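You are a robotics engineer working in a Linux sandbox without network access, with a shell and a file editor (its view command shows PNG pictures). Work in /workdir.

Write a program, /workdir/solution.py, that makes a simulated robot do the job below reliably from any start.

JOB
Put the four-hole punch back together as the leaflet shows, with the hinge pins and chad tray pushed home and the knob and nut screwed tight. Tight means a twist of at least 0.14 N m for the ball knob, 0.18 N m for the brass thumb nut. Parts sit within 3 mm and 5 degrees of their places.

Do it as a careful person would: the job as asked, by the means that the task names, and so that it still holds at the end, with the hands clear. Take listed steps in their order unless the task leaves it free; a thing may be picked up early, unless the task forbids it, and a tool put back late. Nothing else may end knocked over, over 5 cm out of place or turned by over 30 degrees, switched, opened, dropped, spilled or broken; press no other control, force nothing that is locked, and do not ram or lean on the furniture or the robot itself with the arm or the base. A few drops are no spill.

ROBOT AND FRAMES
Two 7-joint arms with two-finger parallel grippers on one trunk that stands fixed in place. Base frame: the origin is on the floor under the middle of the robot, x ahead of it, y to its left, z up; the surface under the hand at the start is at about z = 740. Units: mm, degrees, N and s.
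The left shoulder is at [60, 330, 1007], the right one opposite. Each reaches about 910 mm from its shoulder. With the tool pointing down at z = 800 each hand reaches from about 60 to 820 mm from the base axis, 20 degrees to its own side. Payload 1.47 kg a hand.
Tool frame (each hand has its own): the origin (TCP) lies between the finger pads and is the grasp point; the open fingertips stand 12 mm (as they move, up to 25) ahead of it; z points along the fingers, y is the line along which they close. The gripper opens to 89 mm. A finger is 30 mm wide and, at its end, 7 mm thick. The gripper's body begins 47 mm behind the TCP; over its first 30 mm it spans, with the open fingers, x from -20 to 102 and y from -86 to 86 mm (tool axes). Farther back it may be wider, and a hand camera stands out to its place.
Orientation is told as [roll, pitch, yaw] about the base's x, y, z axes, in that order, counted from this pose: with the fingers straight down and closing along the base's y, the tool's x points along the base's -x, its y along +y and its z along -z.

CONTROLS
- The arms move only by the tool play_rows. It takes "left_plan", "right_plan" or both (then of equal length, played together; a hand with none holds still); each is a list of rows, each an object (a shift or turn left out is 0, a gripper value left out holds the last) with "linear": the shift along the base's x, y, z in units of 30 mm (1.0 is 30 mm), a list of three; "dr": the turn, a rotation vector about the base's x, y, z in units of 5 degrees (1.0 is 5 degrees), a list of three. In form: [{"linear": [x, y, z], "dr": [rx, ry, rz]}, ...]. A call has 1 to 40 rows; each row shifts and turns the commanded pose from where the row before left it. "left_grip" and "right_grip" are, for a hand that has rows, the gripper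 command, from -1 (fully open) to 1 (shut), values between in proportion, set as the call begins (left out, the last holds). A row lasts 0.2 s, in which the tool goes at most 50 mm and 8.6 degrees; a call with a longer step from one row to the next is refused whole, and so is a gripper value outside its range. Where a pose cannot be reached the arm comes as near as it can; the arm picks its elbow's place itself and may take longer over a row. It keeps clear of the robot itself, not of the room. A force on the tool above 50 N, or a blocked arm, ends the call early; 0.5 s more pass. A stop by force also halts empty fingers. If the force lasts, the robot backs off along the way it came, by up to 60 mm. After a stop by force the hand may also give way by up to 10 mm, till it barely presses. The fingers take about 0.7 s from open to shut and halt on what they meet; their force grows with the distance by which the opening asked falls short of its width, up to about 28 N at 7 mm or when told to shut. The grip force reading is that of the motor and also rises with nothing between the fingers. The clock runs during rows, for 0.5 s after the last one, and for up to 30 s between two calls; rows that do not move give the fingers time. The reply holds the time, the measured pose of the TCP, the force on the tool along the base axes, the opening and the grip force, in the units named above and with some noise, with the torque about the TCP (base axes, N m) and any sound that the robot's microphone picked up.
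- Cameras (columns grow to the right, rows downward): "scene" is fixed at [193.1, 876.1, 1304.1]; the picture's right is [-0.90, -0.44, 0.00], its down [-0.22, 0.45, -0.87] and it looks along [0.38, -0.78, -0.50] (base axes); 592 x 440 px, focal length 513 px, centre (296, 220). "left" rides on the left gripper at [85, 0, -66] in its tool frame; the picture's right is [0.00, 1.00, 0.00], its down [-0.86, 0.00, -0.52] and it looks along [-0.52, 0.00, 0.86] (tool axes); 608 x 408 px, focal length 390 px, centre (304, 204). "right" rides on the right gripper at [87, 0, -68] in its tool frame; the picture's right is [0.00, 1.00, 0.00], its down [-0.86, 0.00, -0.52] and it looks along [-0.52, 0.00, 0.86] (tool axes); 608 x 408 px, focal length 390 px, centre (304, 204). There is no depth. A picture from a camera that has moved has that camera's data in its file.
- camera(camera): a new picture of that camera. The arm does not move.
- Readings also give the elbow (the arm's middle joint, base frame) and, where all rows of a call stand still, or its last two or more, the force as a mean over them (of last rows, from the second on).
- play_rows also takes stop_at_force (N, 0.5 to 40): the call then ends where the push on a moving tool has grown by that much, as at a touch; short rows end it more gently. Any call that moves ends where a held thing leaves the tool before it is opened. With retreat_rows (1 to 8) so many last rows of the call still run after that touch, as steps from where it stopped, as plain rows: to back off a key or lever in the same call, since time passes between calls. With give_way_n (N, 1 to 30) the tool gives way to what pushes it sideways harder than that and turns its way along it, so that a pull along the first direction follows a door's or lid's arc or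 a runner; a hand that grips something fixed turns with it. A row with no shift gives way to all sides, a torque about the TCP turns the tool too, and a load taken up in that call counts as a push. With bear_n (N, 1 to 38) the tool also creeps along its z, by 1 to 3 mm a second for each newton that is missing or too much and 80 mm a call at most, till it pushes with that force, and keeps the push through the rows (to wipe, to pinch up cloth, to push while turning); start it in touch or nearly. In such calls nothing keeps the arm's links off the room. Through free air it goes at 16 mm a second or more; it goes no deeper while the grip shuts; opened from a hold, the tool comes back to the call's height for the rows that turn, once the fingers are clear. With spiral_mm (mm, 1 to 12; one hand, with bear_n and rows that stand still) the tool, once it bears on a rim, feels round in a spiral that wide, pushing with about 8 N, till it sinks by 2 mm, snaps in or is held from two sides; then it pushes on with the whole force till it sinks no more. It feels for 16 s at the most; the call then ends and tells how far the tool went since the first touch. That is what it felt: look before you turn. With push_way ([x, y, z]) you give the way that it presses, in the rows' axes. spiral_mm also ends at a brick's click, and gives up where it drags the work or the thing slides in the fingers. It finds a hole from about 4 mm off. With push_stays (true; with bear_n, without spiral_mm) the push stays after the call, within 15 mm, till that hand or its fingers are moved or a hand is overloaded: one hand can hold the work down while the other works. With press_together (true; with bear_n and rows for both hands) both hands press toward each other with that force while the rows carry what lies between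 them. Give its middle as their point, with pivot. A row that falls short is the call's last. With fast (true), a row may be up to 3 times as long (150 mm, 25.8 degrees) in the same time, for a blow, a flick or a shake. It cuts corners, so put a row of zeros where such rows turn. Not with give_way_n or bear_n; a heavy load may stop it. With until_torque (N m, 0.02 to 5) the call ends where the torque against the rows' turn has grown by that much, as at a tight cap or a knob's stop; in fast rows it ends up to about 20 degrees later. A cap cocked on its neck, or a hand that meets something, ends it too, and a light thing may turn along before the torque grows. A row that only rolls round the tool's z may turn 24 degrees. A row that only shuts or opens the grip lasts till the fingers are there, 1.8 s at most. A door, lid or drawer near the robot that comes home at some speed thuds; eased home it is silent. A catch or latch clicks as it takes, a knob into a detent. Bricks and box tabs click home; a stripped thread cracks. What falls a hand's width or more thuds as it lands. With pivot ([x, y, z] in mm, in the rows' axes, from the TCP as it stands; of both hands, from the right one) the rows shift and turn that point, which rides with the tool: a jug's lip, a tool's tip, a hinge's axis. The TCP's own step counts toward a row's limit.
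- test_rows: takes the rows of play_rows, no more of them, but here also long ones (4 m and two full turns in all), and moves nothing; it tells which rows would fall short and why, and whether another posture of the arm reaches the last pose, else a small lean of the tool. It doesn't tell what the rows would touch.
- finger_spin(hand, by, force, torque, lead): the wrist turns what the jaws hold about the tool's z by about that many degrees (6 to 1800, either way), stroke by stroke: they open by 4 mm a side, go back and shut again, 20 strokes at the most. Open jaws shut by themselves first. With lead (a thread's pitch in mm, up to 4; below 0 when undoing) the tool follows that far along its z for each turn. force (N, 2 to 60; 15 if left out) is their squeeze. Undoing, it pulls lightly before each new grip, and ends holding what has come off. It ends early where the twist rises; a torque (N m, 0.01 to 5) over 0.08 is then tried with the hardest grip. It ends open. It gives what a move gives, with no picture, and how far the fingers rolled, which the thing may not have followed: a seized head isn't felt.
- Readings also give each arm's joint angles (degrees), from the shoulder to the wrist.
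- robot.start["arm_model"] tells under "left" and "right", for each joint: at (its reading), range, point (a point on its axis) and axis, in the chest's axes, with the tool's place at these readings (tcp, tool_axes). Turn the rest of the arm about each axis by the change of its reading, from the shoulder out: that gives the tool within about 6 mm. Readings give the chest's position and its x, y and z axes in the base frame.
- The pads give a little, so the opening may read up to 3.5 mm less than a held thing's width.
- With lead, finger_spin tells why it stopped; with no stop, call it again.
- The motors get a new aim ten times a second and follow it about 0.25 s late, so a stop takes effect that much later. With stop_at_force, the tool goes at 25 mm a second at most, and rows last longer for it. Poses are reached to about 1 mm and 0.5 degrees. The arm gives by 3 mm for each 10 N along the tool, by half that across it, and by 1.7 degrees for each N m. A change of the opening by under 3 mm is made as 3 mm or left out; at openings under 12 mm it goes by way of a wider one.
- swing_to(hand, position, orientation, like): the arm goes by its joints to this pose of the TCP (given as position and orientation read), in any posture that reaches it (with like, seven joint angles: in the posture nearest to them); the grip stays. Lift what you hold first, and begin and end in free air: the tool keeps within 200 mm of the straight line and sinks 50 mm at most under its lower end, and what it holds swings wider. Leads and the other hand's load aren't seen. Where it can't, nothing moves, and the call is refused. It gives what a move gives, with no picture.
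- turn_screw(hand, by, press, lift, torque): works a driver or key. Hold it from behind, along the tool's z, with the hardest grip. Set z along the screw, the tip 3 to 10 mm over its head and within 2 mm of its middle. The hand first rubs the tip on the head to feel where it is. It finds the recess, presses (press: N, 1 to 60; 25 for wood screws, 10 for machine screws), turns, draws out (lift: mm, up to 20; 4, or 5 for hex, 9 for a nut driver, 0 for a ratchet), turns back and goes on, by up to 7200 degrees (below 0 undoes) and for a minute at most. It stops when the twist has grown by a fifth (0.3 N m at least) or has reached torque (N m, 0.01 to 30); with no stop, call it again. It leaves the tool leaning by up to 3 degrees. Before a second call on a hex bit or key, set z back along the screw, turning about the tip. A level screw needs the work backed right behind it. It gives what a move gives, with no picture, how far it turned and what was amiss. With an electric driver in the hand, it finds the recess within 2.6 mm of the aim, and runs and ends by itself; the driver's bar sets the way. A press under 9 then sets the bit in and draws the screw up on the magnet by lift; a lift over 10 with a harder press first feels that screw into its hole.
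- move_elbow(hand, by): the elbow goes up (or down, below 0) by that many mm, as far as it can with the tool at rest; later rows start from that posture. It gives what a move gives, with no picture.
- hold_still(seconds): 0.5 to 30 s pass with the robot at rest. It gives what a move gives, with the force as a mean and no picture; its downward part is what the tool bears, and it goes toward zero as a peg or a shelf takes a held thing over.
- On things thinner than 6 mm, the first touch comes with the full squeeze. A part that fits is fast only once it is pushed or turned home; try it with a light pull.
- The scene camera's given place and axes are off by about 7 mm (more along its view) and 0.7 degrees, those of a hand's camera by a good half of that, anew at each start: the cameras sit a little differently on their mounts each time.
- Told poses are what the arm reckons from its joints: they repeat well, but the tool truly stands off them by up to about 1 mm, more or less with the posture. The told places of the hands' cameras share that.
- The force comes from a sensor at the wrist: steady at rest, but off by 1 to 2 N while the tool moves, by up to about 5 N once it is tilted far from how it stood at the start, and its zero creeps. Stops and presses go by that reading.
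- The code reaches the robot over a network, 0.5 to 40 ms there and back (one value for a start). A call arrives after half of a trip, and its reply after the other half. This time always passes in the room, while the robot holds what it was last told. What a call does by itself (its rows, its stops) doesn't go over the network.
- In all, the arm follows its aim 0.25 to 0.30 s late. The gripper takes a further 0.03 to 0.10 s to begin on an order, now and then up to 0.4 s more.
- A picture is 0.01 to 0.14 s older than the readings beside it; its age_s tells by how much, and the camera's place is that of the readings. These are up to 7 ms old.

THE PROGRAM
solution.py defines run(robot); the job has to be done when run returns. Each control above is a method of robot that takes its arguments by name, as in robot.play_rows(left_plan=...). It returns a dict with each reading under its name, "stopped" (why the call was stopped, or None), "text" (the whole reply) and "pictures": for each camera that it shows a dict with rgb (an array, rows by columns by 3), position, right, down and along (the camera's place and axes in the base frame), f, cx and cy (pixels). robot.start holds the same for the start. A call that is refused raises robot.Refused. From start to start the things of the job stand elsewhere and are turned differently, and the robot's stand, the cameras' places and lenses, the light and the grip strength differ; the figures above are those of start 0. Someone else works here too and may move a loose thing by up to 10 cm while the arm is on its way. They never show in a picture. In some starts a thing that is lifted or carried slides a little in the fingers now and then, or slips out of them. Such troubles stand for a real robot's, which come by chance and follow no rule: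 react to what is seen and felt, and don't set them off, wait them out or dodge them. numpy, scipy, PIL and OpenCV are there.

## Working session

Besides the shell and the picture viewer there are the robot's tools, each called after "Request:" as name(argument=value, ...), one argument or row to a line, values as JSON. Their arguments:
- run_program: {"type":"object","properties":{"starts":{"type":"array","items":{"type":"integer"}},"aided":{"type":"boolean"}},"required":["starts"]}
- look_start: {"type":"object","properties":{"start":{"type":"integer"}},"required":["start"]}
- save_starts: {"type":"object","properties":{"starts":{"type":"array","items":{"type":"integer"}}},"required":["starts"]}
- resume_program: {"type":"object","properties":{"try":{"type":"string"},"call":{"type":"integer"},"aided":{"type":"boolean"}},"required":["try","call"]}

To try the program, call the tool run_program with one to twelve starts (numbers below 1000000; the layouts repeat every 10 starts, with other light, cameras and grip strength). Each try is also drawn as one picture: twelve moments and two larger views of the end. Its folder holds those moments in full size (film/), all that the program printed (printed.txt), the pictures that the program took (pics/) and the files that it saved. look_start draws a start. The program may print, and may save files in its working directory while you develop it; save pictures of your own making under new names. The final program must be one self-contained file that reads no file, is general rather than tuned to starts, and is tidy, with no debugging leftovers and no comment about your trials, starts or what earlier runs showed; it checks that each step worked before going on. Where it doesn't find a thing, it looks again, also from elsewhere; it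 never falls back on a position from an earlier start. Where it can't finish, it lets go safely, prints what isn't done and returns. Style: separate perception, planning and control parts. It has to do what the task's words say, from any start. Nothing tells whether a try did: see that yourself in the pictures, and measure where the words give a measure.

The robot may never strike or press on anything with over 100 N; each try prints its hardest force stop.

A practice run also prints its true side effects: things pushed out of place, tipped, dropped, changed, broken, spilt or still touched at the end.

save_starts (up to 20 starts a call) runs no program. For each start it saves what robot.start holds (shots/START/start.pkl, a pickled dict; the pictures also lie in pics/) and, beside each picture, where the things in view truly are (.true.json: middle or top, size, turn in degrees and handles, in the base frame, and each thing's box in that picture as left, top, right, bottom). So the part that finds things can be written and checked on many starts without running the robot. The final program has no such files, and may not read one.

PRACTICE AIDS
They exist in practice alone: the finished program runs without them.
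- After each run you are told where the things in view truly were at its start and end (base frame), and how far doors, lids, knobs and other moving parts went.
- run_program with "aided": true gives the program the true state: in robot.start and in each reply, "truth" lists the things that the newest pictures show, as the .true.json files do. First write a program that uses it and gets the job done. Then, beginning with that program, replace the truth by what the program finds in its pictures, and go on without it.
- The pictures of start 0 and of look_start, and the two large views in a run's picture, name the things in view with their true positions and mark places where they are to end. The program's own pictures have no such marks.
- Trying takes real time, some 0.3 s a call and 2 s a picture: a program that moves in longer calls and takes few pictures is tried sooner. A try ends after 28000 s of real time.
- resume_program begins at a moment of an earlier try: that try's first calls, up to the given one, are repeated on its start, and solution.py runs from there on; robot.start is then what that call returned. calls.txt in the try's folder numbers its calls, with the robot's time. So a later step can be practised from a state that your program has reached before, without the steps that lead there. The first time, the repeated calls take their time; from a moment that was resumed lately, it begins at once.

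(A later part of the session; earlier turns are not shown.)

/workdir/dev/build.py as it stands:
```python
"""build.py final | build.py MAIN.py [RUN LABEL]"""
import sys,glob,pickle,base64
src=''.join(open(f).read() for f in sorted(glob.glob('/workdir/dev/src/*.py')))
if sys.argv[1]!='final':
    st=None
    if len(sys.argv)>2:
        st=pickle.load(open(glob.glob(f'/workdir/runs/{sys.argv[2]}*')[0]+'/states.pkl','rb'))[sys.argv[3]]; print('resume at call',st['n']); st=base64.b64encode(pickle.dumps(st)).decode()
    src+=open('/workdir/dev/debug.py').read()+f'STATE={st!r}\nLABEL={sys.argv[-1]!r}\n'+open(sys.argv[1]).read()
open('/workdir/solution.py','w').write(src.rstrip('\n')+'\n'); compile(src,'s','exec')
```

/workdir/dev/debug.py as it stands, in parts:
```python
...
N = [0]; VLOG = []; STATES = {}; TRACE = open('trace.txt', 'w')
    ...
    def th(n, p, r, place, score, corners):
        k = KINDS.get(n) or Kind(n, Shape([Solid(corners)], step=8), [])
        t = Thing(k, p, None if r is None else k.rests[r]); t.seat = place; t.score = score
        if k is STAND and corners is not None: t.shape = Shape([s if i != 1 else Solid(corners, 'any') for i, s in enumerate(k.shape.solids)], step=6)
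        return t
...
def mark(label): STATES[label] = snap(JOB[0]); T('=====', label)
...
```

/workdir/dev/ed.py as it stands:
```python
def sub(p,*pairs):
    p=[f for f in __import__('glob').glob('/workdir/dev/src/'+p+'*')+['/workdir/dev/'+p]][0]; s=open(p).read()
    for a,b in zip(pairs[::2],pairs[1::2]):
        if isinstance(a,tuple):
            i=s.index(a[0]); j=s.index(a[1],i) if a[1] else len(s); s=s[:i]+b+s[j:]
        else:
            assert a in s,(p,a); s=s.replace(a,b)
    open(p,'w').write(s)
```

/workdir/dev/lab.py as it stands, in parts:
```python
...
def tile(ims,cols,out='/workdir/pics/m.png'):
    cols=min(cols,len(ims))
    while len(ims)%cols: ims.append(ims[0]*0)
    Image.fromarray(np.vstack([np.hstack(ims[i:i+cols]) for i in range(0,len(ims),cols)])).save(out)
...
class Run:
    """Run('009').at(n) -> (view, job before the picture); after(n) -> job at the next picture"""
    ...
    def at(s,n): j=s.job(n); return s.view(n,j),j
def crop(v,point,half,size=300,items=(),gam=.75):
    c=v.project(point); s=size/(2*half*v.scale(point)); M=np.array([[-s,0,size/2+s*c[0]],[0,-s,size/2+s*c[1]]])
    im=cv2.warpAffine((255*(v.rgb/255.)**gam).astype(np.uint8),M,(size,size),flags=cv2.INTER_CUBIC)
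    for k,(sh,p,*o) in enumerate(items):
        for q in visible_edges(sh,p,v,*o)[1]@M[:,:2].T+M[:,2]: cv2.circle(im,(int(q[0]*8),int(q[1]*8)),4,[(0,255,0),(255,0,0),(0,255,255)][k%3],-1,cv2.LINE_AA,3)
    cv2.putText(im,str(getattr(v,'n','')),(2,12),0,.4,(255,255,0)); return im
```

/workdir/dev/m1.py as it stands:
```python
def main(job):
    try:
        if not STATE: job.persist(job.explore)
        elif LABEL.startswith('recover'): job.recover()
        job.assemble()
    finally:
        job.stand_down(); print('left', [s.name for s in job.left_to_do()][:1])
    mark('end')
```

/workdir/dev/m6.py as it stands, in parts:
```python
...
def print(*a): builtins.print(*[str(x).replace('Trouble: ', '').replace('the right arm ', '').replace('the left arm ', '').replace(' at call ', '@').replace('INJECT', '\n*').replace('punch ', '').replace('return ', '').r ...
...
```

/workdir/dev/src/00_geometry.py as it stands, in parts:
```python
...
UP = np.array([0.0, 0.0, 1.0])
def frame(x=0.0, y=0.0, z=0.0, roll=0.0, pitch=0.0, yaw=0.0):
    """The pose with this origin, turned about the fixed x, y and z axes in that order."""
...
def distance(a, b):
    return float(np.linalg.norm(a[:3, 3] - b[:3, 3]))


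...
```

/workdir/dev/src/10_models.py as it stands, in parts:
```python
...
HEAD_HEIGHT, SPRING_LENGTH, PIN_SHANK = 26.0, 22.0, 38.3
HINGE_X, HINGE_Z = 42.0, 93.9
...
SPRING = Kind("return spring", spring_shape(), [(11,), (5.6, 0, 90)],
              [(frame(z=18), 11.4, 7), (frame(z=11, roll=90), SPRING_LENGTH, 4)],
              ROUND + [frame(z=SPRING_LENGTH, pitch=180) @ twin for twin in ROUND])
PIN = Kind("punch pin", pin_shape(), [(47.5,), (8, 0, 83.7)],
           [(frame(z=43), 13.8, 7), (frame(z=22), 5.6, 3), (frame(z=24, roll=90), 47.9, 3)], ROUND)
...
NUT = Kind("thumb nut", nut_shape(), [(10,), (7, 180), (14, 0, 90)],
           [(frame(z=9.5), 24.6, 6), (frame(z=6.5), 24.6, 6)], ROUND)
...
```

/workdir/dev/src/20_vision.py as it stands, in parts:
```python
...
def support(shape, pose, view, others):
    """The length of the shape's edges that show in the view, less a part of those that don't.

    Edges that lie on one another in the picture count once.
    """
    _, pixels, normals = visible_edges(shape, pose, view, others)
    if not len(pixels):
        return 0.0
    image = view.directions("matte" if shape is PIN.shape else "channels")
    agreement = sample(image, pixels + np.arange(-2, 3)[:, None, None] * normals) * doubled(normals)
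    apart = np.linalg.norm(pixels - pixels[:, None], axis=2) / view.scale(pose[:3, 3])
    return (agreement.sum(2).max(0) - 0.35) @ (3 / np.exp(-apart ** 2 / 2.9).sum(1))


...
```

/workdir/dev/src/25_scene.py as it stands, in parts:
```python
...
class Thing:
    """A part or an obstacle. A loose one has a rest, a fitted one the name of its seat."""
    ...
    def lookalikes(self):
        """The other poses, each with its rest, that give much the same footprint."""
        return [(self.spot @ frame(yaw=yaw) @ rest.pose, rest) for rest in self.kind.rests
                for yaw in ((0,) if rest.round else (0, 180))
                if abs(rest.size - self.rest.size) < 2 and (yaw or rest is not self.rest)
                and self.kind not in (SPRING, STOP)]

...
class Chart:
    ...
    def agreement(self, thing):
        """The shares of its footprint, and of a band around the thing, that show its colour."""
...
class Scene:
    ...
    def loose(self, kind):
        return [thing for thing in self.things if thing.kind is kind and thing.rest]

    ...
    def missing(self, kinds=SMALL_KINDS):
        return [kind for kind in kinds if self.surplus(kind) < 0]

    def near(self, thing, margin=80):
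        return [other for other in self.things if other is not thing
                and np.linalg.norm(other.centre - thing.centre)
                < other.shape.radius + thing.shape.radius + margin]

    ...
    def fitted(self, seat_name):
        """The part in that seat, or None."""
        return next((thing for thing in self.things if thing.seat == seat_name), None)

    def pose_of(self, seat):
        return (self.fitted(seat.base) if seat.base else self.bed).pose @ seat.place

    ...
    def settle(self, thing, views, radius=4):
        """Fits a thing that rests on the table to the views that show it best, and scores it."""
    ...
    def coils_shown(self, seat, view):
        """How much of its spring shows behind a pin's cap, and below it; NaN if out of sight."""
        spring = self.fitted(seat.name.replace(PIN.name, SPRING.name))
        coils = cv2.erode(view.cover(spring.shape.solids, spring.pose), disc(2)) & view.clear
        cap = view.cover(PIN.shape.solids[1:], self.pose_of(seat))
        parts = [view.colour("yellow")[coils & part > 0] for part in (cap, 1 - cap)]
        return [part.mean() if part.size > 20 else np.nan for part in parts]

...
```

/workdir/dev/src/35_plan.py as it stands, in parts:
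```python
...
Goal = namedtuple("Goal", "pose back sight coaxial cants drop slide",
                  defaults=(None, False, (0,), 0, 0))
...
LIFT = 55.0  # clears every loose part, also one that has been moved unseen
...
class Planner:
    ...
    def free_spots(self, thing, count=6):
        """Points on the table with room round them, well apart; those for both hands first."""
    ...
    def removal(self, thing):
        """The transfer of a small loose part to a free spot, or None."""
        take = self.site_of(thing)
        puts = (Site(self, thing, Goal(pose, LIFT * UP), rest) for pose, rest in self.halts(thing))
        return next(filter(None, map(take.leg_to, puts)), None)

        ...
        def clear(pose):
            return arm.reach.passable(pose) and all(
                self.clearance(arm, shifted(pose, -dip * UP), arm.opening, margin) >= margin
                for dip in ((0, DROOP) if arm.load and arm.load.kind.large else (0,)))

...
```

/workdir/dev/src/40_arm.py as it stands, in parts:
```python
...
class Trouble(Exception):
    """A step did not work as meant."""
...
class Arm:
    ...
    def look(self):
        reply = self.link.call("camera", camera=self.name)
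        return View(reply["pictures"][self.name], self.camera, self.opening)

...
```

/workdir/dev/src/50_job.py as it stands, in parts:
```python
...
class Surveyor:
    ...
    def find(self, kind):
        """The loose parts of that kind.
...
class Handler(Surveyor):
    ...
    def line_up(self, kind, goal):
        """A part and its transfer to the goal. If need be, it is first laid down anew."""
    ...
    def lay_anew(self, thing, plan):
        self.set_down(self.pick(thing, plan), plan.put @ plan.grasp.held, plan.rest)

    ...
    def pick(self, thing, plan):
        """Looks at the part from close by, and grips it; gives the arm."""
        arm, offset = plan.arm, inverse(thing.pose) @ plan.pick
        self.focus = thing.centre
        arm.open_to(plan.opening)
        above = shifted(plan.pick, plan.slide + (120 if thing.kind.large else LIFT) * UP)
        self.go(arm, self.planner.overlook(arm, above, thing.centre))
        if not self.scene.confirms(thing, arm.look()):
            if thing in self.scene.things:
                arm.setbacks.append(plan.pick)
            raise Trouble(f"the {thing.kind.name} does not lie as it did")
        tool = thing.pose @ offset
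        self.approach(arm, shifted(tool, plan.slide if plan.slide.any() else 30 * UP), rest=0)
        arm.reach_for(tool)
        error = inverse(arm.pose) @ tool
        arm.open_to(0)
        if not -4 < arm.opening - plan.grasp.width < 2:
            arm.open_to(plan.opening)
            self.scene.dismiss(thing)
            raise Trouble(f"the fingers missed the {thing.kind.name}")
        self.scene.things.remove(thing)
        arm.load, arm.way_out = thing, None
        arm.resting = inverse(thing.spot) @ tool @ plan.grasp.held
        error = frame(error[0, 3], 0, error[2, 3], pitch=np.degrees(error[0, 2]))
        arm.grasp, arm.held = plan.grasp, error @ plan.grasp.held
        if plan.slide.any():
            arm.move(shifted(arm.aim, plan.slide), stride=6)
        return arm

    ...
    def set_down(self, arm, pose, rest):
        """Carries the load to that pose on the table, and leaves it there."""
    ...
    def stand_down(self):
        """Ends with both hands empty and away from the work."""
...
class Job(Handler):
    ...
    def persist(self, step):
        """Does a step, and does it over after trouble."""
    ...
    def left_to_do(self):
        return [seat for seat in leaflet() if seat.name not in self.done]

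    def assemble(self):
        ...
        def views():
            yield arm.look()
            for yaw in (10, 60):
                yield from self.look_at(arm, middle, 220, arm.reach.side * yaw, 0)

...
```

Request:
resume_program(
  try="048_start199",
  call=1319,
)

```text
start 199: the program ran to its end; ended at 3005 s after 290 calls; force stops 0; side effects: none; picture: runs/049_start199/film.png
truly, at the start (base frame, mm): punch bed middle [527.0, -241.0, 792.0], turned -95.0 degrees; punch head middle [480.0, -471.0, 752.0], turned 4.0 degrees; return spring middle [429.0, 209.0, 750.0], turned -103.0 degrees; punch pin middle [658.0, 75.0, 763.0], turned -146.0 degrees; punch head middle [466.0, -585.0, 752.0], turned 130.0 degrees; return spring middle [451.0, -161.0, 750.0], turned -82.0 degrees; punch pin middle [731.0, 123.0, 763.0], turned -101.0 degrees; punch head middle [435.0, -660.0, 752.0], turned 31.0 degrees; return spring middle [654.0, 251.0, 750.0], turned -82.0 degrees; punch pin middle [651.0, 10.0, 763.0], turned -140.0 degrees; punch head middle [597.0, -583.0, 752.0], turned 162.0 degrees; return spring middle [470.0, -27.0, 750.0], turned 68.0 degrees; punch pin middle [661.0, 217.0, 763.0], turned -174.0 degrees; punch lever plate middle [377.0, 31.0, 751.0], turned -95.0 degrees; hinge pin middle [300.0, -146.0, 747.0], turned -34.0 degrees; hinge pin middle [406.0, -163.0, 747.0], turned 14.0 degrees
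truly, at the end (base frame, mm): punch bed middle [525.0, -239.0, 792.0], turned -94.0 degrees; punch head middle [544.0, -120.0, 778.0], turned -93.0 degrees; punch head middle [538.0, -200.0, 778.0], turned -92.0 degrees; punch pin middle [527.0, -120.0, 794.0], turned 40.0 degrees; punch head middle [532.0, -280.0, 778.0], turned -93.0 degrees; punch pin middle [509.0, -357.0, 794.0], turned -115.0 degrees; punch head middle [526.0, -359.0, 778.0], turned -96.0 degrees; return spring middle [509.0, -357.0, 797.0], turned 62.0 degrees; punch lever plate middle [502.0, -237.0, 829.0], turned -94.0 degrees; hinge pin middle [549.0, -391.0, 832.0], turned 179.0 degrees; hinge pin middle [571.0, -93.0, 832.0], turned -177.0 degrees; paper stop middle [506.0, -77.0, 772.0], turned 86.0 degrees; chad tray middle [488.0, -236.0, 755.0], turned -94.0 degrees; ball knob middle [452.0, -233.0, 842.0], turned 15.0 degrees; brass thumb nut middle [506.0, -77.0, 787.0], turned -88.0 degrees; grey printer plug middle [449.0, 399.0, 745.0], turned 175.0 degrees
 at call 1319
DRAG@1329
Trouble: the thumb nut does not lie as it did.
 at call 1353
Trouble: the thumb nut does not lie as it did.
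 at call 1371
Trouble: the thumb nut does not lie as it did.
 at call 1389
Trouble: the thumb nut does not lie as it did.
 at call 1408
Trouble: the thumb nut does not lie as it did.
 at call 1422
left []
```

```bash
cd /workdir/dev; grep -v "play_r\|move_e\|update" /workdir/runs/049_start199/trace.txt | awk -F'[][]' '$2>=1329 && $2<=1500' | cut -c1-130; cat > /tmp/a.py <<'E'
from lab import *
R=Run('049_start199'); ims=[]
for n in (1353,1371,1389,1408,1422):
    v,j=R.at(n); th=j.scene.loose(NUT)[0]; ims.append(crop(v,th.centre,40,330,[(th.shape,th.pose)]))
tile(ims,5)
E
PYTHONPATH=$PYTHONPATH:. python /tmp/a.py
```

```text
[1329] look_for thumb nut True [(0.14, [521.0, -394.0, 772.0], 1, 0), (0.06, [518.0, -393.0, 772.0], 0, 0)]
[1329] ===== thumb nut
[1329] drag 293s [ 520.93 -394.12  771.91] ('right', array([   0.,    0., -135.]), array([-49.04,   9.75,   0.  ]))
[1345] look_for thumb nut True [(0.26, [479.0, -384.0, 772.0], 0, 0), (0.16, [479.0, -384.0, 772.0], 1, 0)]
[1349] pick thumb nut [ 479.49 -384.12  771.91] right 4.5 [   0.    0. -165.] [  0.     0.   -34.35] [ 0.    0.   31.05]
[1353] confirms thumb nut [ -0.83  -0.51  14.9  180.     0.     0.  ] 0.67 False
[1353] TROUBLE
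[1353] ===== recover 1353
[1363] look_for thumb nut True [(0.23, [479.0, -384.0, 772.0], 0, 0), (0.15, [479.0, -385.0, 772.0], 1, 0)]
[1363] ===== thumb nut
[1367] pick thumb nut [ 478.74 -384.31  771.91] right 6.0 [ 0.  0. 30.] [  0.     0.   -34.35] [ 0.    0.   31.05]
[1371] confirms thumb nut [  0.38   0.43  14.9  180.     0.     0.  ] 0.51 False
[1371] TROUBLE
[1371] ===== recover 1371
[1381] look_for thumb nut True [(0.23, [479.0, -384.0, 772.0], 0, 0), (0.14, [479.0, -384.0, 772.0], 1, 0)]
[1381] ===== thumb nut
[1385] pick thumb nut [ 478.96 -383.97  771.91] right 8.2 [0. 0. 0.] [  0.     0.   -34.35] [ 0.    0.   31.05]
[1389] confirms thumb nut [  0.5   -0.28  14.9  180.     0.     0.  ] 0.68 False
[1389] TROUBLE
[1389] ===== recover 1389
[1400] look_for thumb nut True [(0.24, [479.0, -384.0, 772.0], 0, 0), (0.17, [479.0, -385.0, 772.0], 1, 0)]
[1400] ===== thumb nut
[1404] pick thumb nut [ 478.64 -384.38  771.91] right 10.2 [   0.    0. -165.] [  0.     0.   -34.35] [ 0.    0.   31.05]
[1408] confirms thumb nut [ -0.02  -0.28  14.9  180.     0.     0.  ] 0.68 False
[1408] TROUBLE
[1408] ===== recover 1408
[1418] look_for thumb nut True [(0.22, [479.0, -384.0, 772.0], 0, 0), (0.14, [479.0, -385.0, 772.0], 1, 0)]
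[1418] ===== thumb nut
[1418] stopover 25s 0
[1418] pick thumb nut [ 478.54 -384.39  771.91] right 10.8 [  0.   0. 165.] [ 0.  0. 30.] [11.    0.   31.05]
[1422] confirms thumb nut [ -0.3   -0.33  14.9  180.     0.     0.  ] 0.6 False
[1422] TROUBLE
[1422] ===== recover 1422
[1433] look_for thumb nut True [(0.25, [479.0, -384.0, 772.0], 0, 0), (0.18, [479.0, -385.0, 772.0], 1, 0)]
[1433] ===== thumb nut
[1433] stopover 30s None
[1437] pick thumb nut [ 478.76 -384.21  771.91] right 12.9 [ 0.  0. 30.] [  0.     0.   -34.35] [ 0.    0.   31.05]
[1441] confirms thumb nut [0.16 0.15 0.   0.   0.   0.  ] 0.59 True
[1450] held [-0.01  0.03 -0.3 ] [-0.    0.01 -0.  ] 0.3
[1453] held [-0.01 -0.06 -0.04] [0.01 0.01 0.  ] 0.3
[1453] refit [-0.03  0.77  0.17  0.    0.   -0.01] 0.53
[1453] insert [504.4  -75.82 816.23] [  0.01  -0.02 -34.36]
[1458] shortfall thumb nut [3.5  0.34]
[1458] ===== finish thumb nut
```

View /workdir/pics/m.png

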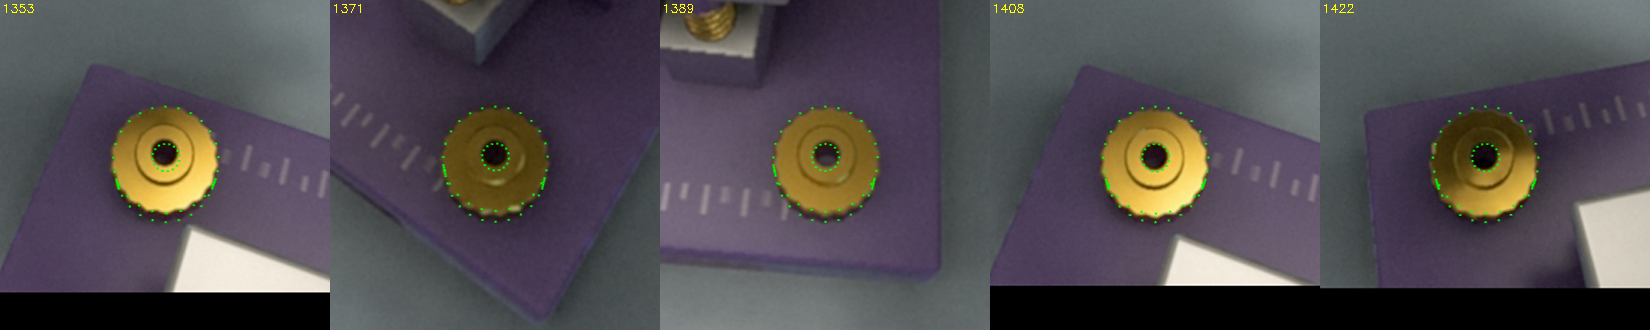

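```bash
cd /workdir/dev; cat > /tmp/a.py <<'E'
from lab import *
import re
def both(R,n):
    v,j=R.at(n); sc=j.scene; th=min(sc.loose(NUT),key=lambda t:distance(t.pose,v.tool)); sc.settle(th,[v],8); o={}
    for th.pose,th.rest in [(th.pose,th.rest)]+th.lookalikes():
        sc.settle(th,[v]); o[NUT.rests.index(th.rest)]=support(th.shape,th.pose,v,sc.near(th))
    return '%.0f/%.0f'%(o.get(0,-99),o.get(1,-99)), crop(v,th.centre,22,150)
ims=[]
for d in sorted(glob.glob('/workdir/runs/*/views.pkl'))[-45:]:
    name=d.split('/')[-2]; R=Run(name); out=[]
    for l in open(R.dir+'/trace.txt'):
        m=re.match(r'\[(\d+)\] confirms thumb nut',l)
        if m:
            try: s,im=both(R,int(m[1]))
            except Exception as e: continue
            out.append(s); cv2.putText(im,s,(2,145),0,.5,(0,255,0)); ims.append(im)
    if out: print(name[9:],*out,end=' | ')
tile(ims,11)
E
PYTHONPATH=$PYTHONPATH:. python /tmp/a.py
```

```text
114 46/23 | 117 49/23 | 121 46/19 | 122 47/24 | 123 50/24 | 125 52/34 | 126 49/24 | 127 50/27 | 128 24/12 -99/-99 45/23 | 141 48/25 | 143 50/25 | 147 52/27 | 150 49/25 | 152 48/23 | 154 53/30 | 156 47/19 | 158 20/11 9/7 -99/-99 50/27 | 159 52/33 | 163 46/23 | 167 49/24 | 180 46/27 | 182 48/23 | 184 52/29 | 187 47/24 | 188 19/6 21/11 -26/-37 53/29 | 192 51/27 | 195 53/34 | 196 48/21 | 199 48/24 | 199 50/69 44/49 52/69 51/69 43/56 45/51 | 
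```

View /workdir/pics/m.png

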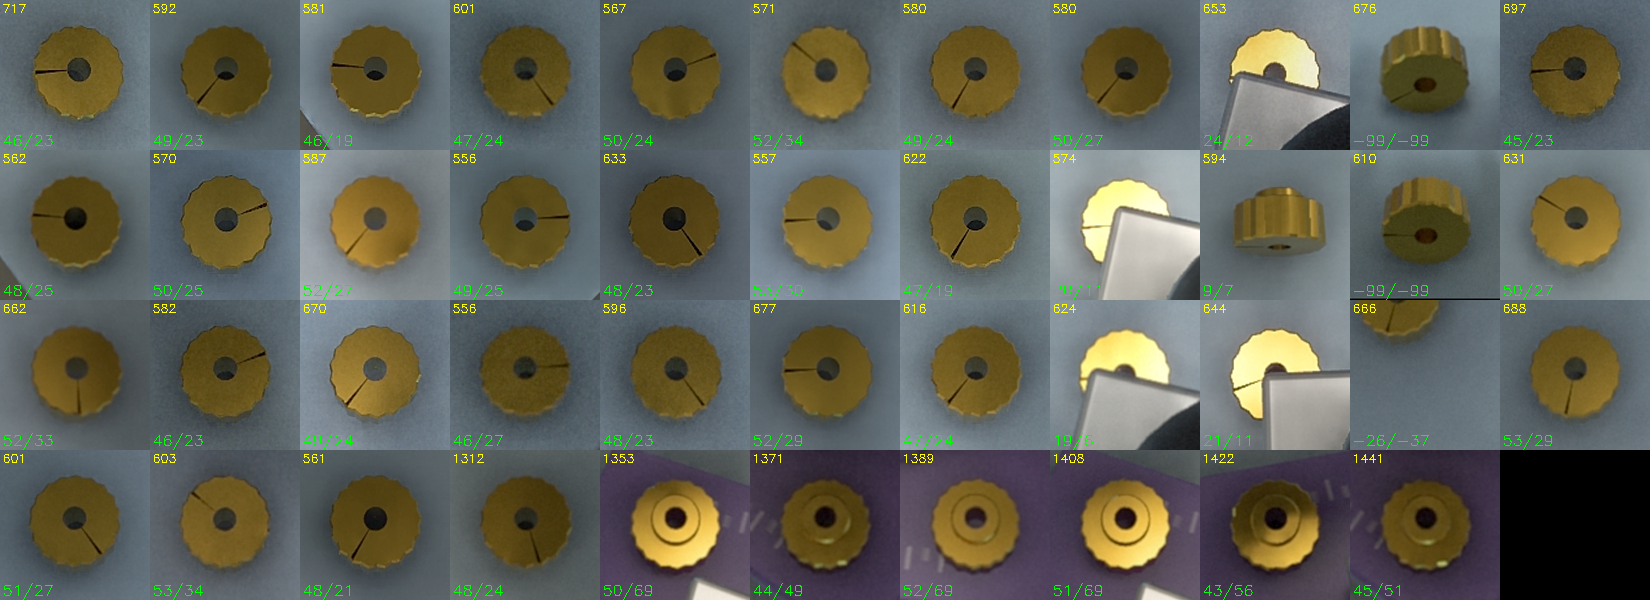

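```bash
cd /workdir/dev; cat > /tmp/e.py <<'E'
from ed import sub
sub('20','''    return (agreement.sum(2).max(0) - 0.35) @''','''    par = 0.25 if shape is NUT.shape else 0.35  # the rim of the nut's boss is faint
    return (agreement.sum(2).max(0) - par) @''')
sub('50','''            if thing in self.scene.things:
                arm.setbacks.append(plan.pick)
''','''            if thing in self.scene.things:
                arm.setbacks.append(plan.pick)
                self.focus = None  # no survey tells better than this view which way up it is
''')
E
PYTHONPATH=. python /tmp/e.py; python build.py m1.py 048_start199 "recover 1319"
```

```text
resume at call 1319
```

Request:
resume_program(
  try="048_start199",
  call=1319,
)

```text
start 199: the program ran to its end; ended at 2426 s after 11 calls; force stops 0; side effects: none; picture: runs/050_start199/film.png
truly, at the start (base frame, mm): punch bed middle [527.0, -241.0, 792.0], turned -95.0 degrees; punch head middle [480.0, -471.0, 752.0], turned 4.0 degrees; return spring middle [429.0, 209.0, 750.0], turned -103.0 degrees; punch pin middle [658.0, 75.0, 763.0], turned -146.0 degrees; punch head middle [466.0, -585.0, 752.0], turned 130.0 degrees; return spring middle [451.0, -161.0, 750.0], turned -82.0 degrees; punch pin middle [731.0, 123.0, 763.0], turned -101.0 degrees; punch head middle [435.0, -660.0, 752.0], turned 31.0 degrees; return spring middle [654.0, 251.0, 750.0], turned -82.0 degrees; punch pin middle [651.0, 10.0, 763.0], turned -140.0 degrees; punch head middle [597.0, -583.0, 752.0], turned 162.0 degrees; return spring middle [470.0, -27.0, 750.0], turned 68.0 degrees; punch pin middle [661.0, 217.0, 763.0], turned -174.0 degrees; punch lever plate middle [377.0, 31.0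, 751.0], turned -95.0 degrees; hinge pin middle [300.0, -146.0, 747.0], turned -34.0 degrees; hinge pin middle [406.0, -163.0, 747.0], turned 14.0 degrees
truly, at the end (base frame, mm): punch bed middle [525.0, -239.0, 792.0], turned -94.0 degrees; punch head middle [544.0, -120.0, 778.0], turned -93.0 degrees; punch head middle [538.0, -201.0, 778.0], turned -92.0 degrees; return spring middle [528.0, -120.0, 797.0], turned -179.0 degrees; punch head middle [532.0, -280.0, 778.0], turned -93.0 degrees; punch pin middle [509.0, -357.0, 794.0], turned -115.0 degrees; punch head middle [526.0, -359.0, 778.0], turned -96.0 degrees; return spring middle [509.0, -357.0, 797.0], turned 62.0 degrees; punch lever plate middle [502.0, -237.0, 829.0], turned -94.0 degrees; hinge pin middle [549.0, -392.0, 832.0], turned 180.0 degrees; hinge pin middle [572.0, -92.0, 832.0], turned -175.0 degrees; paper stop middle [506.0, -77.0, 772.0], turned 86.0 degrees; chad tray middle [304.0, -471.0, 750.0], turned 82.0 degrees; ball knob middle [452.0, -233.0, 842.0], turned 15.0 degrees; brass thumb nut middle [380.0, -60.0, 747.0], turned -130.0 degrees; grey printer plug middle [449.0, 399.0, 745.0], turned 175.0 degrees
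 at call 1319
left ['thumb nut']
386, in set_down
    arm.lift()
    ~~~~~~~~^^
  File "solution.py", line 2091, in lift
    self.move(shifted(self.aim, 25 * UP), stride=12, rest=0)
    ~~~~~~~~~^^^^^^^^^^^^^^^^^^^^^^^^^^^^^^^^^^^^^^^^^^^^^^^
  File "solution.py", line 2068, in move
    self.note_aim(poses[-1])
    ~~~~~~~~~~~~~^^^^^^^^^^^
  File "solution.py", line 2103, in note_aim
    self.give_up("fell short of its aim", meant)
    ~~~~~~~~~~~~^^^^^^^^^^^^^^^^^^^^^^^^^^^^^^^^
  File "solution.py", line 2052, in give_up
    raise Trouble(f"the {self.name} arm {why}")
<run_path>.Trouble: the right arm fell short of its aim
```

```bash
cd /workdir/dev; head -c 1500 /workdir/runs/050_start199/trace.txt; ls m*.py; wc -l m*.py | tail -20
```

```text
[1319] TROUBLE
[1319] ===== recover 1319
[1320] 2410.1 play_r r 3  [505.0, -76.8, 866.1] [0.0, 0.2, -19.2] F [0.8, 1.0, -0.7] M [-0.2, 0.09, -0.03] w 25.2 27.9 j [30, 15, 116, -132] el 1276.9 
[1321] 2411.7 play_r r 3  [505.1, -76.7, 890.6] [0.0, 0.2, -19.2] F [1.0, 1.0, -0.8] M [-0.19, 0.12, -0.05] w 25.2 27.9 j [30, 13, 114, -131] el 1281.2 
[1323] 2415.3 play_r r 15  [379.6, -60.3, 822.2] [0.0, -0.1, 30.0] F [0.8, 1.1, -0.6] M [-0.2, 0.09, -0.04] w 25.2 27.7 j [34, 4, 139, -169] el 1295.1 
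[1324] held [-0.01  0.08 -0.23] [-0.01  0.04 -0.  ] 0.59
[1325] 2417.0 play_r r 5  [379.1, -60.0, 785.1] [0.0, 0.1, 30.0] F [0.9, 1.1, -0.4] M [-0.19, 0.1, -0.03] w 25.2 28.3 j [34, 10, 140, -168] el 1287.2 
[1326] 2419.7 play_r r 12 {'stop_at_force': 4} [379.5, -60.3, 765.9] [0.0, 0.1, 29.9] F [0.8, 1.1, -0.5] M [-0.2, 0.08, -0.04] w 25.2 27.8 j [33, 13, 140, -168] el 1281.0 {'stopped': 'stopped in row 11 (right hand): touch'}
[1327] 2420.7 play_r r 1 {'right_grip': 0.26} [379.4, -60.3, 765.8] [0.0, 0.1, 29.9] F [0.9, 1.0, 0.0] M [-0.18, 0.1, -0.04] w 33.3 0.2 j [33, 13, 140, -168] el 1281.0 
[1328] 2422.4 play_r r 6  [379.8, -59.8, 821.9] [0.0, 0.1, 29.9] F [0.6, 1.1, -0.1] M [-0.21, 0.05, -0.04] w 33.3 0.1 j [32, 4, 139, -169] el 1294.9 
[1330] 2425.7 play_r r 13  [329.7, -479.8, 1051.3] [0.1, -0.2, -59.9] F [0.9, 0.9, -0.1] M [-0.19, 0.09, -0.05] w 33.5 0.2 j [-6, -36, 133, -139] el 1273.9 
m1.py
m2.py
m3.py
m4.py
m5.py
m6.py
mont.py
   8 m1.py
   8 m2.py
  42 m3.py
  14 m4.py
  33 m5.py
  38 m6.py
  20 mont.py
 163 total
```

```bash
cd /workdir/dev; cat > m7.py <<'E'
def main(job):
    def until(name):
        while job.left_to_do()[0].name != name: job.persist(job.fill_next)
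    def unspring():
        th = job.scene.fitted('return spring 3'); pose = th.pose; th.seat = None; th.rest = SPRING.rests[0]
        job.lay_anew(th, job.planner.removal(th)); th.pose, th.rest, th.seat = pose, None, 'return spring 3'
    def flip():
        th = job.find(NUT)[0]; goal = Goal(frame(*job.planner.free_spots(th)[0]) @ NUT.rests[1].pose, LIFT * UP)
        th, plan = job.line_up(NUT, goal); job.set_down(job.pick(th, plan), plan.put @ plan.grasp.held, NUT.rests[1])
        job.scene.things.remove(th); print('flipped', N[0])
    try:
        job.persist(job.explore)
        until('punch pin 3'); unspring(); print('unsprung', N[0])
        until('thumb nut'); job.persist(flip)
        job.assemble()
    finally:
        job.stand_down(); print('left', [s.name for s in job.left_to_do()][:1])
    mark('end')
E
python build.py m7.py
```

```text
(no output)
```

Request:
run_program(
  starts=[190,194,197,201],
  aided=true,
)

```text
start 190: the program ran to its end; ended at 979 s after 616 calls; force stops 0; side effects: none; picture: runs/051_start190/film.png
truly, at the start (base frame, mm): punch bed middle [619.0, 12.0, 792.0], turned -91.0 degrees; punch head middle [495.0, -112.0, 753.0], turned -136.0 degrees; return spring middle [655.0, 514.0, 751.0], turned 33.0 degrees; punch pin middle [853.0, 255.0, 764.0], turned -107.0 degrees; punch head middle [538.0, -408.0, 753.0], turned 96.0 degrees; return spring middle [612.0, 383.0, 751.0], turned 24.0 degrees; punch pin middle [760.0, 410.0, 764.0], turned 25.0 degrees; punch head middle [572.0, -241.0, 753.0], turned -97.0 degrees; return spring middle [427.0, 99.0, 751.0], turned -95.0 degrees; punch pin middle [611.0, 327.0, 764.0], turned 36.0 degrees; punch head middle [684.0, -309.0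, 753.0], turned 123.0 degrees; return spring middle [714.0, 364.0, 751.0], turned 38.0 degrees; punch pin middle [705.0, 485.0, 764.0], turned 6.0 degrees; punch lever plate middle [456.0, 292.0, 751.0], turned -91.0 degrees; hinge pin middle [419.0, 51.0, 748.0], turned -37.0 degrees; hinge pin middle [359.0, -25.0, 748.0], turned -8.0 degrees
truly, at the end (base frame, mm): punch bed middle [619.0, 12.0, 792.0], turned -91.0 degrees; punch head middle [632.0, 132.0, 779.0], turned -91.0 degrees; punch pin middle [614.0, 51.0, 790.0], turned 175.0 degrees; punch head middle [629.0, -28.0, 779.0], turned -91.0 degrees; return spring middle [468.0, 276.0, 756.0], turned -22.0 degrees; punch pin middle [612.0, -108.0, 795.0], turned -7.0 degrees; punch head middle [630.0, 52.0, 779.0], turned -88.0 degrees; return spring middle [616.0, 132.0, 798.0], turned 175.0 degrees; punch pin middle [384.0, 148.0, 745.0], turned 52.0 degrees; punch head middle [628.0, -108.0, 779.0], turned -91.0 degrees; punch pin middle [613.0, -28.0, 795.0], turned -40.0 degrees; punch lever plate middle [456.0, 292.0, 751.0], turned -91.0 degrees; hinge pin middle [419.0, 51.0, 748.0], turned -37.0 degrees; hinge pin middle [359.0, -25.0, 748.0], turned -8.0 degrees; paper stop middle [524.0, 100.0, 747.0], turned -168.0 degrees; chad tray middle [396.0, -237.0, 751.0], turned -96.0 degrees
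unsprung 329
Trouble: the punch pin 3 has no spring under it.
 at call 351
Trouble: the punch pin 3 is not in its seat.
 at call 403
Trouble: the right arm fell short of its aim.
 at call 520
Trouble: the right arm fell short of its aim.
 at call 521
Trouble: swing_to was refused: it found no way there; nothing moved.
 at call 591
Trouble: swing_to was refused: it found no way there; nothing moved.
 at call 593
Trouble: the left arm has no clear way.
 at call 596
Trouble: the left arm has no clear way.
left ['return spring 3']
ain and again")
<run_path>.Lost: the same step failed again and again

start 194: the program ran to its end; ended at 1308 s after 739 calls; force stops 0; side effects: none; picture: runs/051_start194/film.png
truly, at the start (base frame, mm): punch bed middle [615.0, 48.0, 797.0], turned -91.0 degrees; punch head middle [738.0, -260.0, 757.0], turned 42.0 degrees; return spring middle [686.0, 339.0, 755.0], turned -3.0 degrees; punch pin middle [723.0, 350.0, 768.0], turned 26.0 degrees; punch head middle [566.0, -358.0, 757.0], turned -127.0 degrees; return spring middle [645.0, 456.0, 755.0], turned -88.0 degrees; punch pin middle [818.0, 264.0, 768.0], turned 136.0 degrees; punch head middle [688.0, -342.0, 757.0], turned -152.0 degrees; return spring middle [528.0, 68.0, 755.0], turned -27.0 degrees; punch pin middle [615.0, 485.0, 768.0], turned -171.0 degrees; punch head middle [514.0, -142.0, 757.0], turned -31.0 degrees; return spring middle [694.0, 423.0, 755.0], turned 43.0 degrees; punch pin middle [532.0, -35.0, 768.0], turned 92.0 degrees; punch lever plate middle [440.0, 311.0, 756.0], turned -89.0 degrees; hinge pin middle [449.0, -23.0, 752.0], turned -22.0 degrees; hinge pin middle [386.0, 78.0, 752.0], turned -30.0 degrees
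truly, at the end (base frame, mm): punch bed middle [615.0, 48.0, 797.0], turned -91.0 degrees; punch head middle [626.0, 8.0, 783.0], turned -90.0 degrees; return spring middle [609.0, 8.0, 802.0], turned -15.0 degrees; punch pin middle [419.0, -100.0, 750.0], turned 58.0 degrees; punch head middle [626.0, 88.0, 783.0], turned -89.0 degrees; return spring middle [379.0, 0.0, 755.0], turned -164.0 degrees; punch pin middle [609.0, 8.0, 799.0], turned 54.0 degrees; punch head middle [625.0, -72.0, 783.0], turned -90.0 degrees; return spring middle [612.0, 168.0, 802.0], turned -12.0 degrees; punch pin middle [500.0, -26.0, 750.0], turned 177.0 degrees; punch head middle [628.0, 168.0, 783.0], turned -91.0 degrees; return spring middle [608.0, -72.0, 802.0], turned -3.0 degrees; punch pin middle [608.0, -72.0, 799.0], turned 92.0 degrees; punch lever plate middle [440.0, 311.0, 756.0], turned -89.0 degrees; hinge pin middle [449.0, -23.0, 752.0], turned -22.0 degrees; hinge pin middle [386.0, 78.0, 752.0], turned -30.0 degrees
Trouble: the right arm stopped in row 1 (right hand): the held thing left the tool; the commanded pose is now the measured one.
 at call 77
Trouble: the left arm stopped in row 31 (left hand): the held thing left the tool; the commanded pose is now the measured one.
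 at call 299
Trouble: the left arm stopped in row 24 (left hand): the held thing left the tool; the commanded pose is now the measured one.
 at call 353
unsprung 405
Trouble: the punch pin 3 has no spring under it.
 at call 429
Trouble: the punch pin 3 has no spring under it.
 at call 470
Trouble: the punch pin 3 has no spring under it.
 at call 512
Trouble: the punch pin 3 has no spring under it.
 at call 555
Trouble: the punch pin 3 has no spring under it.
 at call 598
Trouble: the punch pin 3 has no spring under it.
 at call 641
Trouble: the punch pin 3 has no spring under it.
 at call 684
Trouble: the punch pin 3 has no spring under it.
left ['punch pin 3']
ain and again")
<run_path>.Lost: the same step failed again and again

start 197: the program ran to its end; ended at 779 s after 417 calls; force stops 0; side effects: none; picture: runs/051_start197/film.png
truly, at the start (base frame, mm): punch bed middle [551.0, -154.0, 797.0], turned -91.0 degrees; punch head middle [260.0, -312.0, 757.0], turned -176.0 degrees; return spring middle [619.0, 276.0, 755.0], turned -102.0 degrees; punch pin middle [520.0, 202.0, 768.0], turned 61.0 degrees; punch head middle [535.0, -599.0, 757.0], turned -29.0 degrees; return spring middle [720.0, 73.0, 755.0], turned -48.0 degrees; punch pin middle [431.0, -115.0, 768.0], turned -128.0 degrees; punch head middle [572.0, -412.0, 757.0], turned -92.0 degrees; return spring middle [639.0, 77.0, 755.0], turned 162.0 degrees; punch pin middle [463.0, -48.0, 768.0], turned -109.0 degrees; punch head middle [455.0, -482.0, 757.0], turned 69.0 degrees; return spring middle [700.0, 214.0, 755.0], turned 79.0 degrees; punch pin middle [537.0, 342.0, 768.0], turned 58.0 degrees; punch lever plate middle [350.0, 102.0, 756.0], turned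 -91.0 degrees; hinge pin middle [355.0, -196.0, 752.0], turned -15.0 degrees; hinge pin middle [277.0, -145.0, 752.0], turned 6.0 degrees
truly, at the end (base frame, mm): punch bed middle [551.0, -154.0, 797.0], turned -91.0 degrees; punch head middle [564.0, -35.0, 783.0], turned -91.0 degrees; return spring middle [548.0, -35.0, 802.0], turned -133.0 degrees; punch pin middle [520.0, 202.0, 768.0], turned 61.0 degrees; punch head middle [559.0, -275.0, 783.0], turned -90.0 degrees; return spring middle [543.0, -276.0, 802.0], turned 10.0 degrees; punch pin middle [543.0, -275.0, 799.0], turned -157.0 degrees; punch head middle [562.0, -114.0, 783.0], turned -94.0 degrees; return spring middle [443.0, 15.0, 750.0], turned -129.0 degrees; punch pin middle [432.0, -180.0, 758.0], turned -58.0 degrees; punch head middle [561.0, -195.0, 783.0], turned -92.0 degrees; return spring middle [545.0, -195.0, 802.0], turned 62.0 degrees; punch pin middle [545.0, -194.0, 799.0], turned -24.0 degrees; punch lever plate middle [350.0, 102.0, 756.0], turned -91.0 degrees; hinge pin middle [355.0, -196.0, 752.0], turned -15.0 degrees; hinge pin middle [277.0, -145.0, 752.0], turned 6.0 degrees
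Trouble: the right arm stopped in row 13 (right hand): the held thing left the tool; the commanded pose is now the measured one.
 at call 323
left ['punch pin 3']
est)
    ~~~~~~~~~~~~~^^^^^^^^^^^^^^^^^^^^^^^^^^^^^^^^^^^^^^^^^^^^^^^^^^^^^^^^^^^^^^^
  File "solution.py", line 2393, in set_down
    arm.move(shifted(tool, LIFT * UP), shifted(tool, 20 * UP))
    ~~~~~~~~^^^^^^^^^^^^^^^^^^^^^^^^^^^^^^^^^^^^^^^^^^^^^^^^^^
  File "solution.py", line 2067, in move
    self.give_up(stopped, poses[-1])
    ~~~~~~~~~~~~^^^^^^^^^^^^^^^^^^^^
  File "solution.py", line 2052, in give_up
    raise Trouble(f"the {self.name} arm {why}")
<run_path>.Trouble: the left arm stopped in row 5 (left hand): the held thing left the tool; the commanded pose is now the measured one

start 201: the program ran to its end; ended at 1127 s after 670 calls; force stops 0; side effects: none; picture: runs/051_start201/film.png
truly, at the start (base frame, mm): punch bed middle [542.0, -76.0, 786.0], turned -91.0 degrees; punch head middle [431.0, -129.0, 747.0], turned -34.0 degrees; return spring middle [680.0, 228.0, 745.0], turned -112.0 degrees; punch pin middle [462.0, 428.0, 758.0], turned -75.0 degrees; punch head middle [353.0, -167.0, 747.0], turned 165.0 degrees; return spring middle [514.0, 313.0, 745.0], turned -92.0 degrees; punch pin middle [445.0, 1.0, 758.0], turned -131.0 degrees; punch head middle [473.0, -478.0, 747.0], turned 144.0 degrees; return spring middle [743.0, 349.0, 745.0], turned -5.0 degrees; punch pin middle [372.0, 43.0, 758.0], turned 168.0 degrees; punch head middle [564.0, -353.0, 747.0], turned -83.0 degrees; return spring middle [685.0, 294.0, 745.0], turned -140.0 degrees; punch pin middle [527.0, 167.0, 758.0], turned -122.0 degrees; punch lever plate middle [362.0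, 228.0, 745.0], turned -89.0 degrees; hinge pin middle [333.0, -29.0, 741.0], turned -19.0 degrees; hinge pin middle [296.0, -99.0, 741.0], turned 12.0 degrees
truly, at the end (base frame, mm): punch bed middle [542.0, -76.0, 786.0], turned -91.0 degrees; punch head middle [553.0, -35.0, 773.0], turned -93.0 degrees; return spring middle [463.0, 15.0, 739.0], turned -55.0 degrees; punch pin middle [319.0, 80.0, 739.0], turned -69.0 degrees; punch head middle [555.0, 44.0, 773.0], turned -91.0 degrees; return spring middle [538.0, 44.0, 792.0], turned -109.0 degrees; punch pin middle [534.0, -197.0, 789.0], turned -168.0 degrees; punch head middle [550.0, -196.0, 773.0], turned -90.0 degrees; return spring middle [534.0, -197.0, 792.0], turned -20.0 degrees; punch pin middle [432.0, -4.0, 739.0], turned 144.0 degrees; punch head middle [552.0, -116.0, 773.0], turned -91.0 degrees; return spring middle [536.0, -115.0, 792.0], turned -171.0 degrees; punch pin middle [535.0, -115.0, 789.0], turned -136.0 degrees; punch lever plate middle [362.0, 228.0, 745.0], turned -89.0 degrees; hinge pin middle [333.0, -29.0, 741.0], turned -19.0 degrees; hinge pin middle [296.0, -99.0, 741.0], turned 12.0 degrees
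Trouble: the return spring does not lie as it did.
 at call 201
unsprung 351
Trouble: the punch pin 3 has no spring under it.
 at call 373
Trouble: the punch pin 3 has no spring under it.
 at call 416
Trouble: the punch pin 3 has no spring under it.
 at call 461
Trouble: the punch pin 3 has no spring under it.
 at call 505
Trouble: the punch pin 3 has no spring under it.
 at call 546
Trouble: the left arm stopped in row 13 (left hand): the held thing left the tool; the commanded pose is now the measured one.
 at call 580
Trouble: the punch pin 3 has no spring under it.
 at call 615
Trouble: the punch pin 3 has no spring under it.
left ['punch pin 3']
ain and again")
<run_path>.Lost: the same step failed again and again
```

```bash
cd /workdir/dev; cp /tmp/src_bak13/25_scene.py src/25_scene.py; cat > /tmp/e.py <<'E'
from ed import sub
sub('50','''        if seat.kind is PIN and self.scene.coils_shown(seat, arm.look())[1] < 0.2:
            raise Trouble(f"the {seat.name} has no spring under it")
''','','''                self.done.remove(seat.name)

    def check_next_seat''','''                self.done.remove(seat.name)
                if seat.name.replace(SPRING.name, PIN.name) in self.vacated:
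                    self.draw_pin(seat)

    def draw_pin(self, seat):
        """Takes out the pin that has sunk into a head without a spring."""
        self.vacated.clear()
        pose = self.scene.pose_of(seat) @ frame(z=SPRING_LENGTH - PIN_SHANK - PIN_SINKS)
        pin = Thing(PIN, pose, PIN.rests[0])
        self.scene.things.append(pin)
        plan = self.planner.removal(pin)
        if plan:
            self.lay_anew(pin, plan)

    def check_next_seat''')
sub('50','''                if seat.name.replace(SPRING.name, PIN.name) in self.vacated:
''','''                if PIN in self.scene.missing():
''','''        self.vacated.clear()
''','','"""Takes out the pin that has sunk into a head without a spring."""','"""Takes out the pin that may have sunk into the head, for want of that spring."""')
sub('10','''HINGE_X, HINGE_Z''','''PIN_SINKS = 5.0  # how much lower a pin stands without its spring
HINGE_X, HINGE_Z''')
E
PYTHONPATH=. python /tmp/e.py; grep -n "PIN_SINKS" src/*; sed -i 's/until(.punch pin 3.); unspring();/until("punch pin %d" % K); unspring();/; s/.return spring 3./"return spring %d" % K/g; s/^        job.persist(job.explore)/        job.persist(job.explore); K = 1 + int(job.scene.bed.pose[1, 3] \/ 7) % 4/' m7.py; cat m7.py | head -14;  python build.py m7.py
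```

```text
src/10_models.py:11:PIN_SINKS = 5.0  # how much lower a pin stands without its spring
src/50_job.py:361:        pose = self.scene.pose_of(seat) @ frame(z=SPRING_LENGTH - PIN_SHANK - PIN_SINKS)
def main(job):
    def until(name):
        while job.left_to_do()[0].name != name: job.persist(job.fill_next)
    def unspring():
        th = job.scene.fitted("return spring %d" % K); pose = th.pose; th.seat = None; th.rest = SPRING.rests[0]
        job.lay_anew(th, job.planner.removal(th)); th.pose, th.rest, th.seat = pose, None, "return spring %d" % K
    def flip():
        th = job.find(NUT)[0]; goal = Goal(frame(*job.planner.free_spots(th)[0]) @ NUT.rests[1].pose, LIFT * UP)
        th, plan = job.line_up(NUT, goal); job.set_down(job.pick(th, plan), plan.put @ plan.grasp.held, NUT.rests[1])
        job.scene.things.remove(th); print('flipped', N[0])
    try:
        job.persist(job.explore); K = 1 + int(job.scene.bed.pose[1, 3] / 7) % 4
        until("punch pin %d" % K); unspring(); print('unsprung', N[0])
        until('thumb nut'); job.persist(flip)
```

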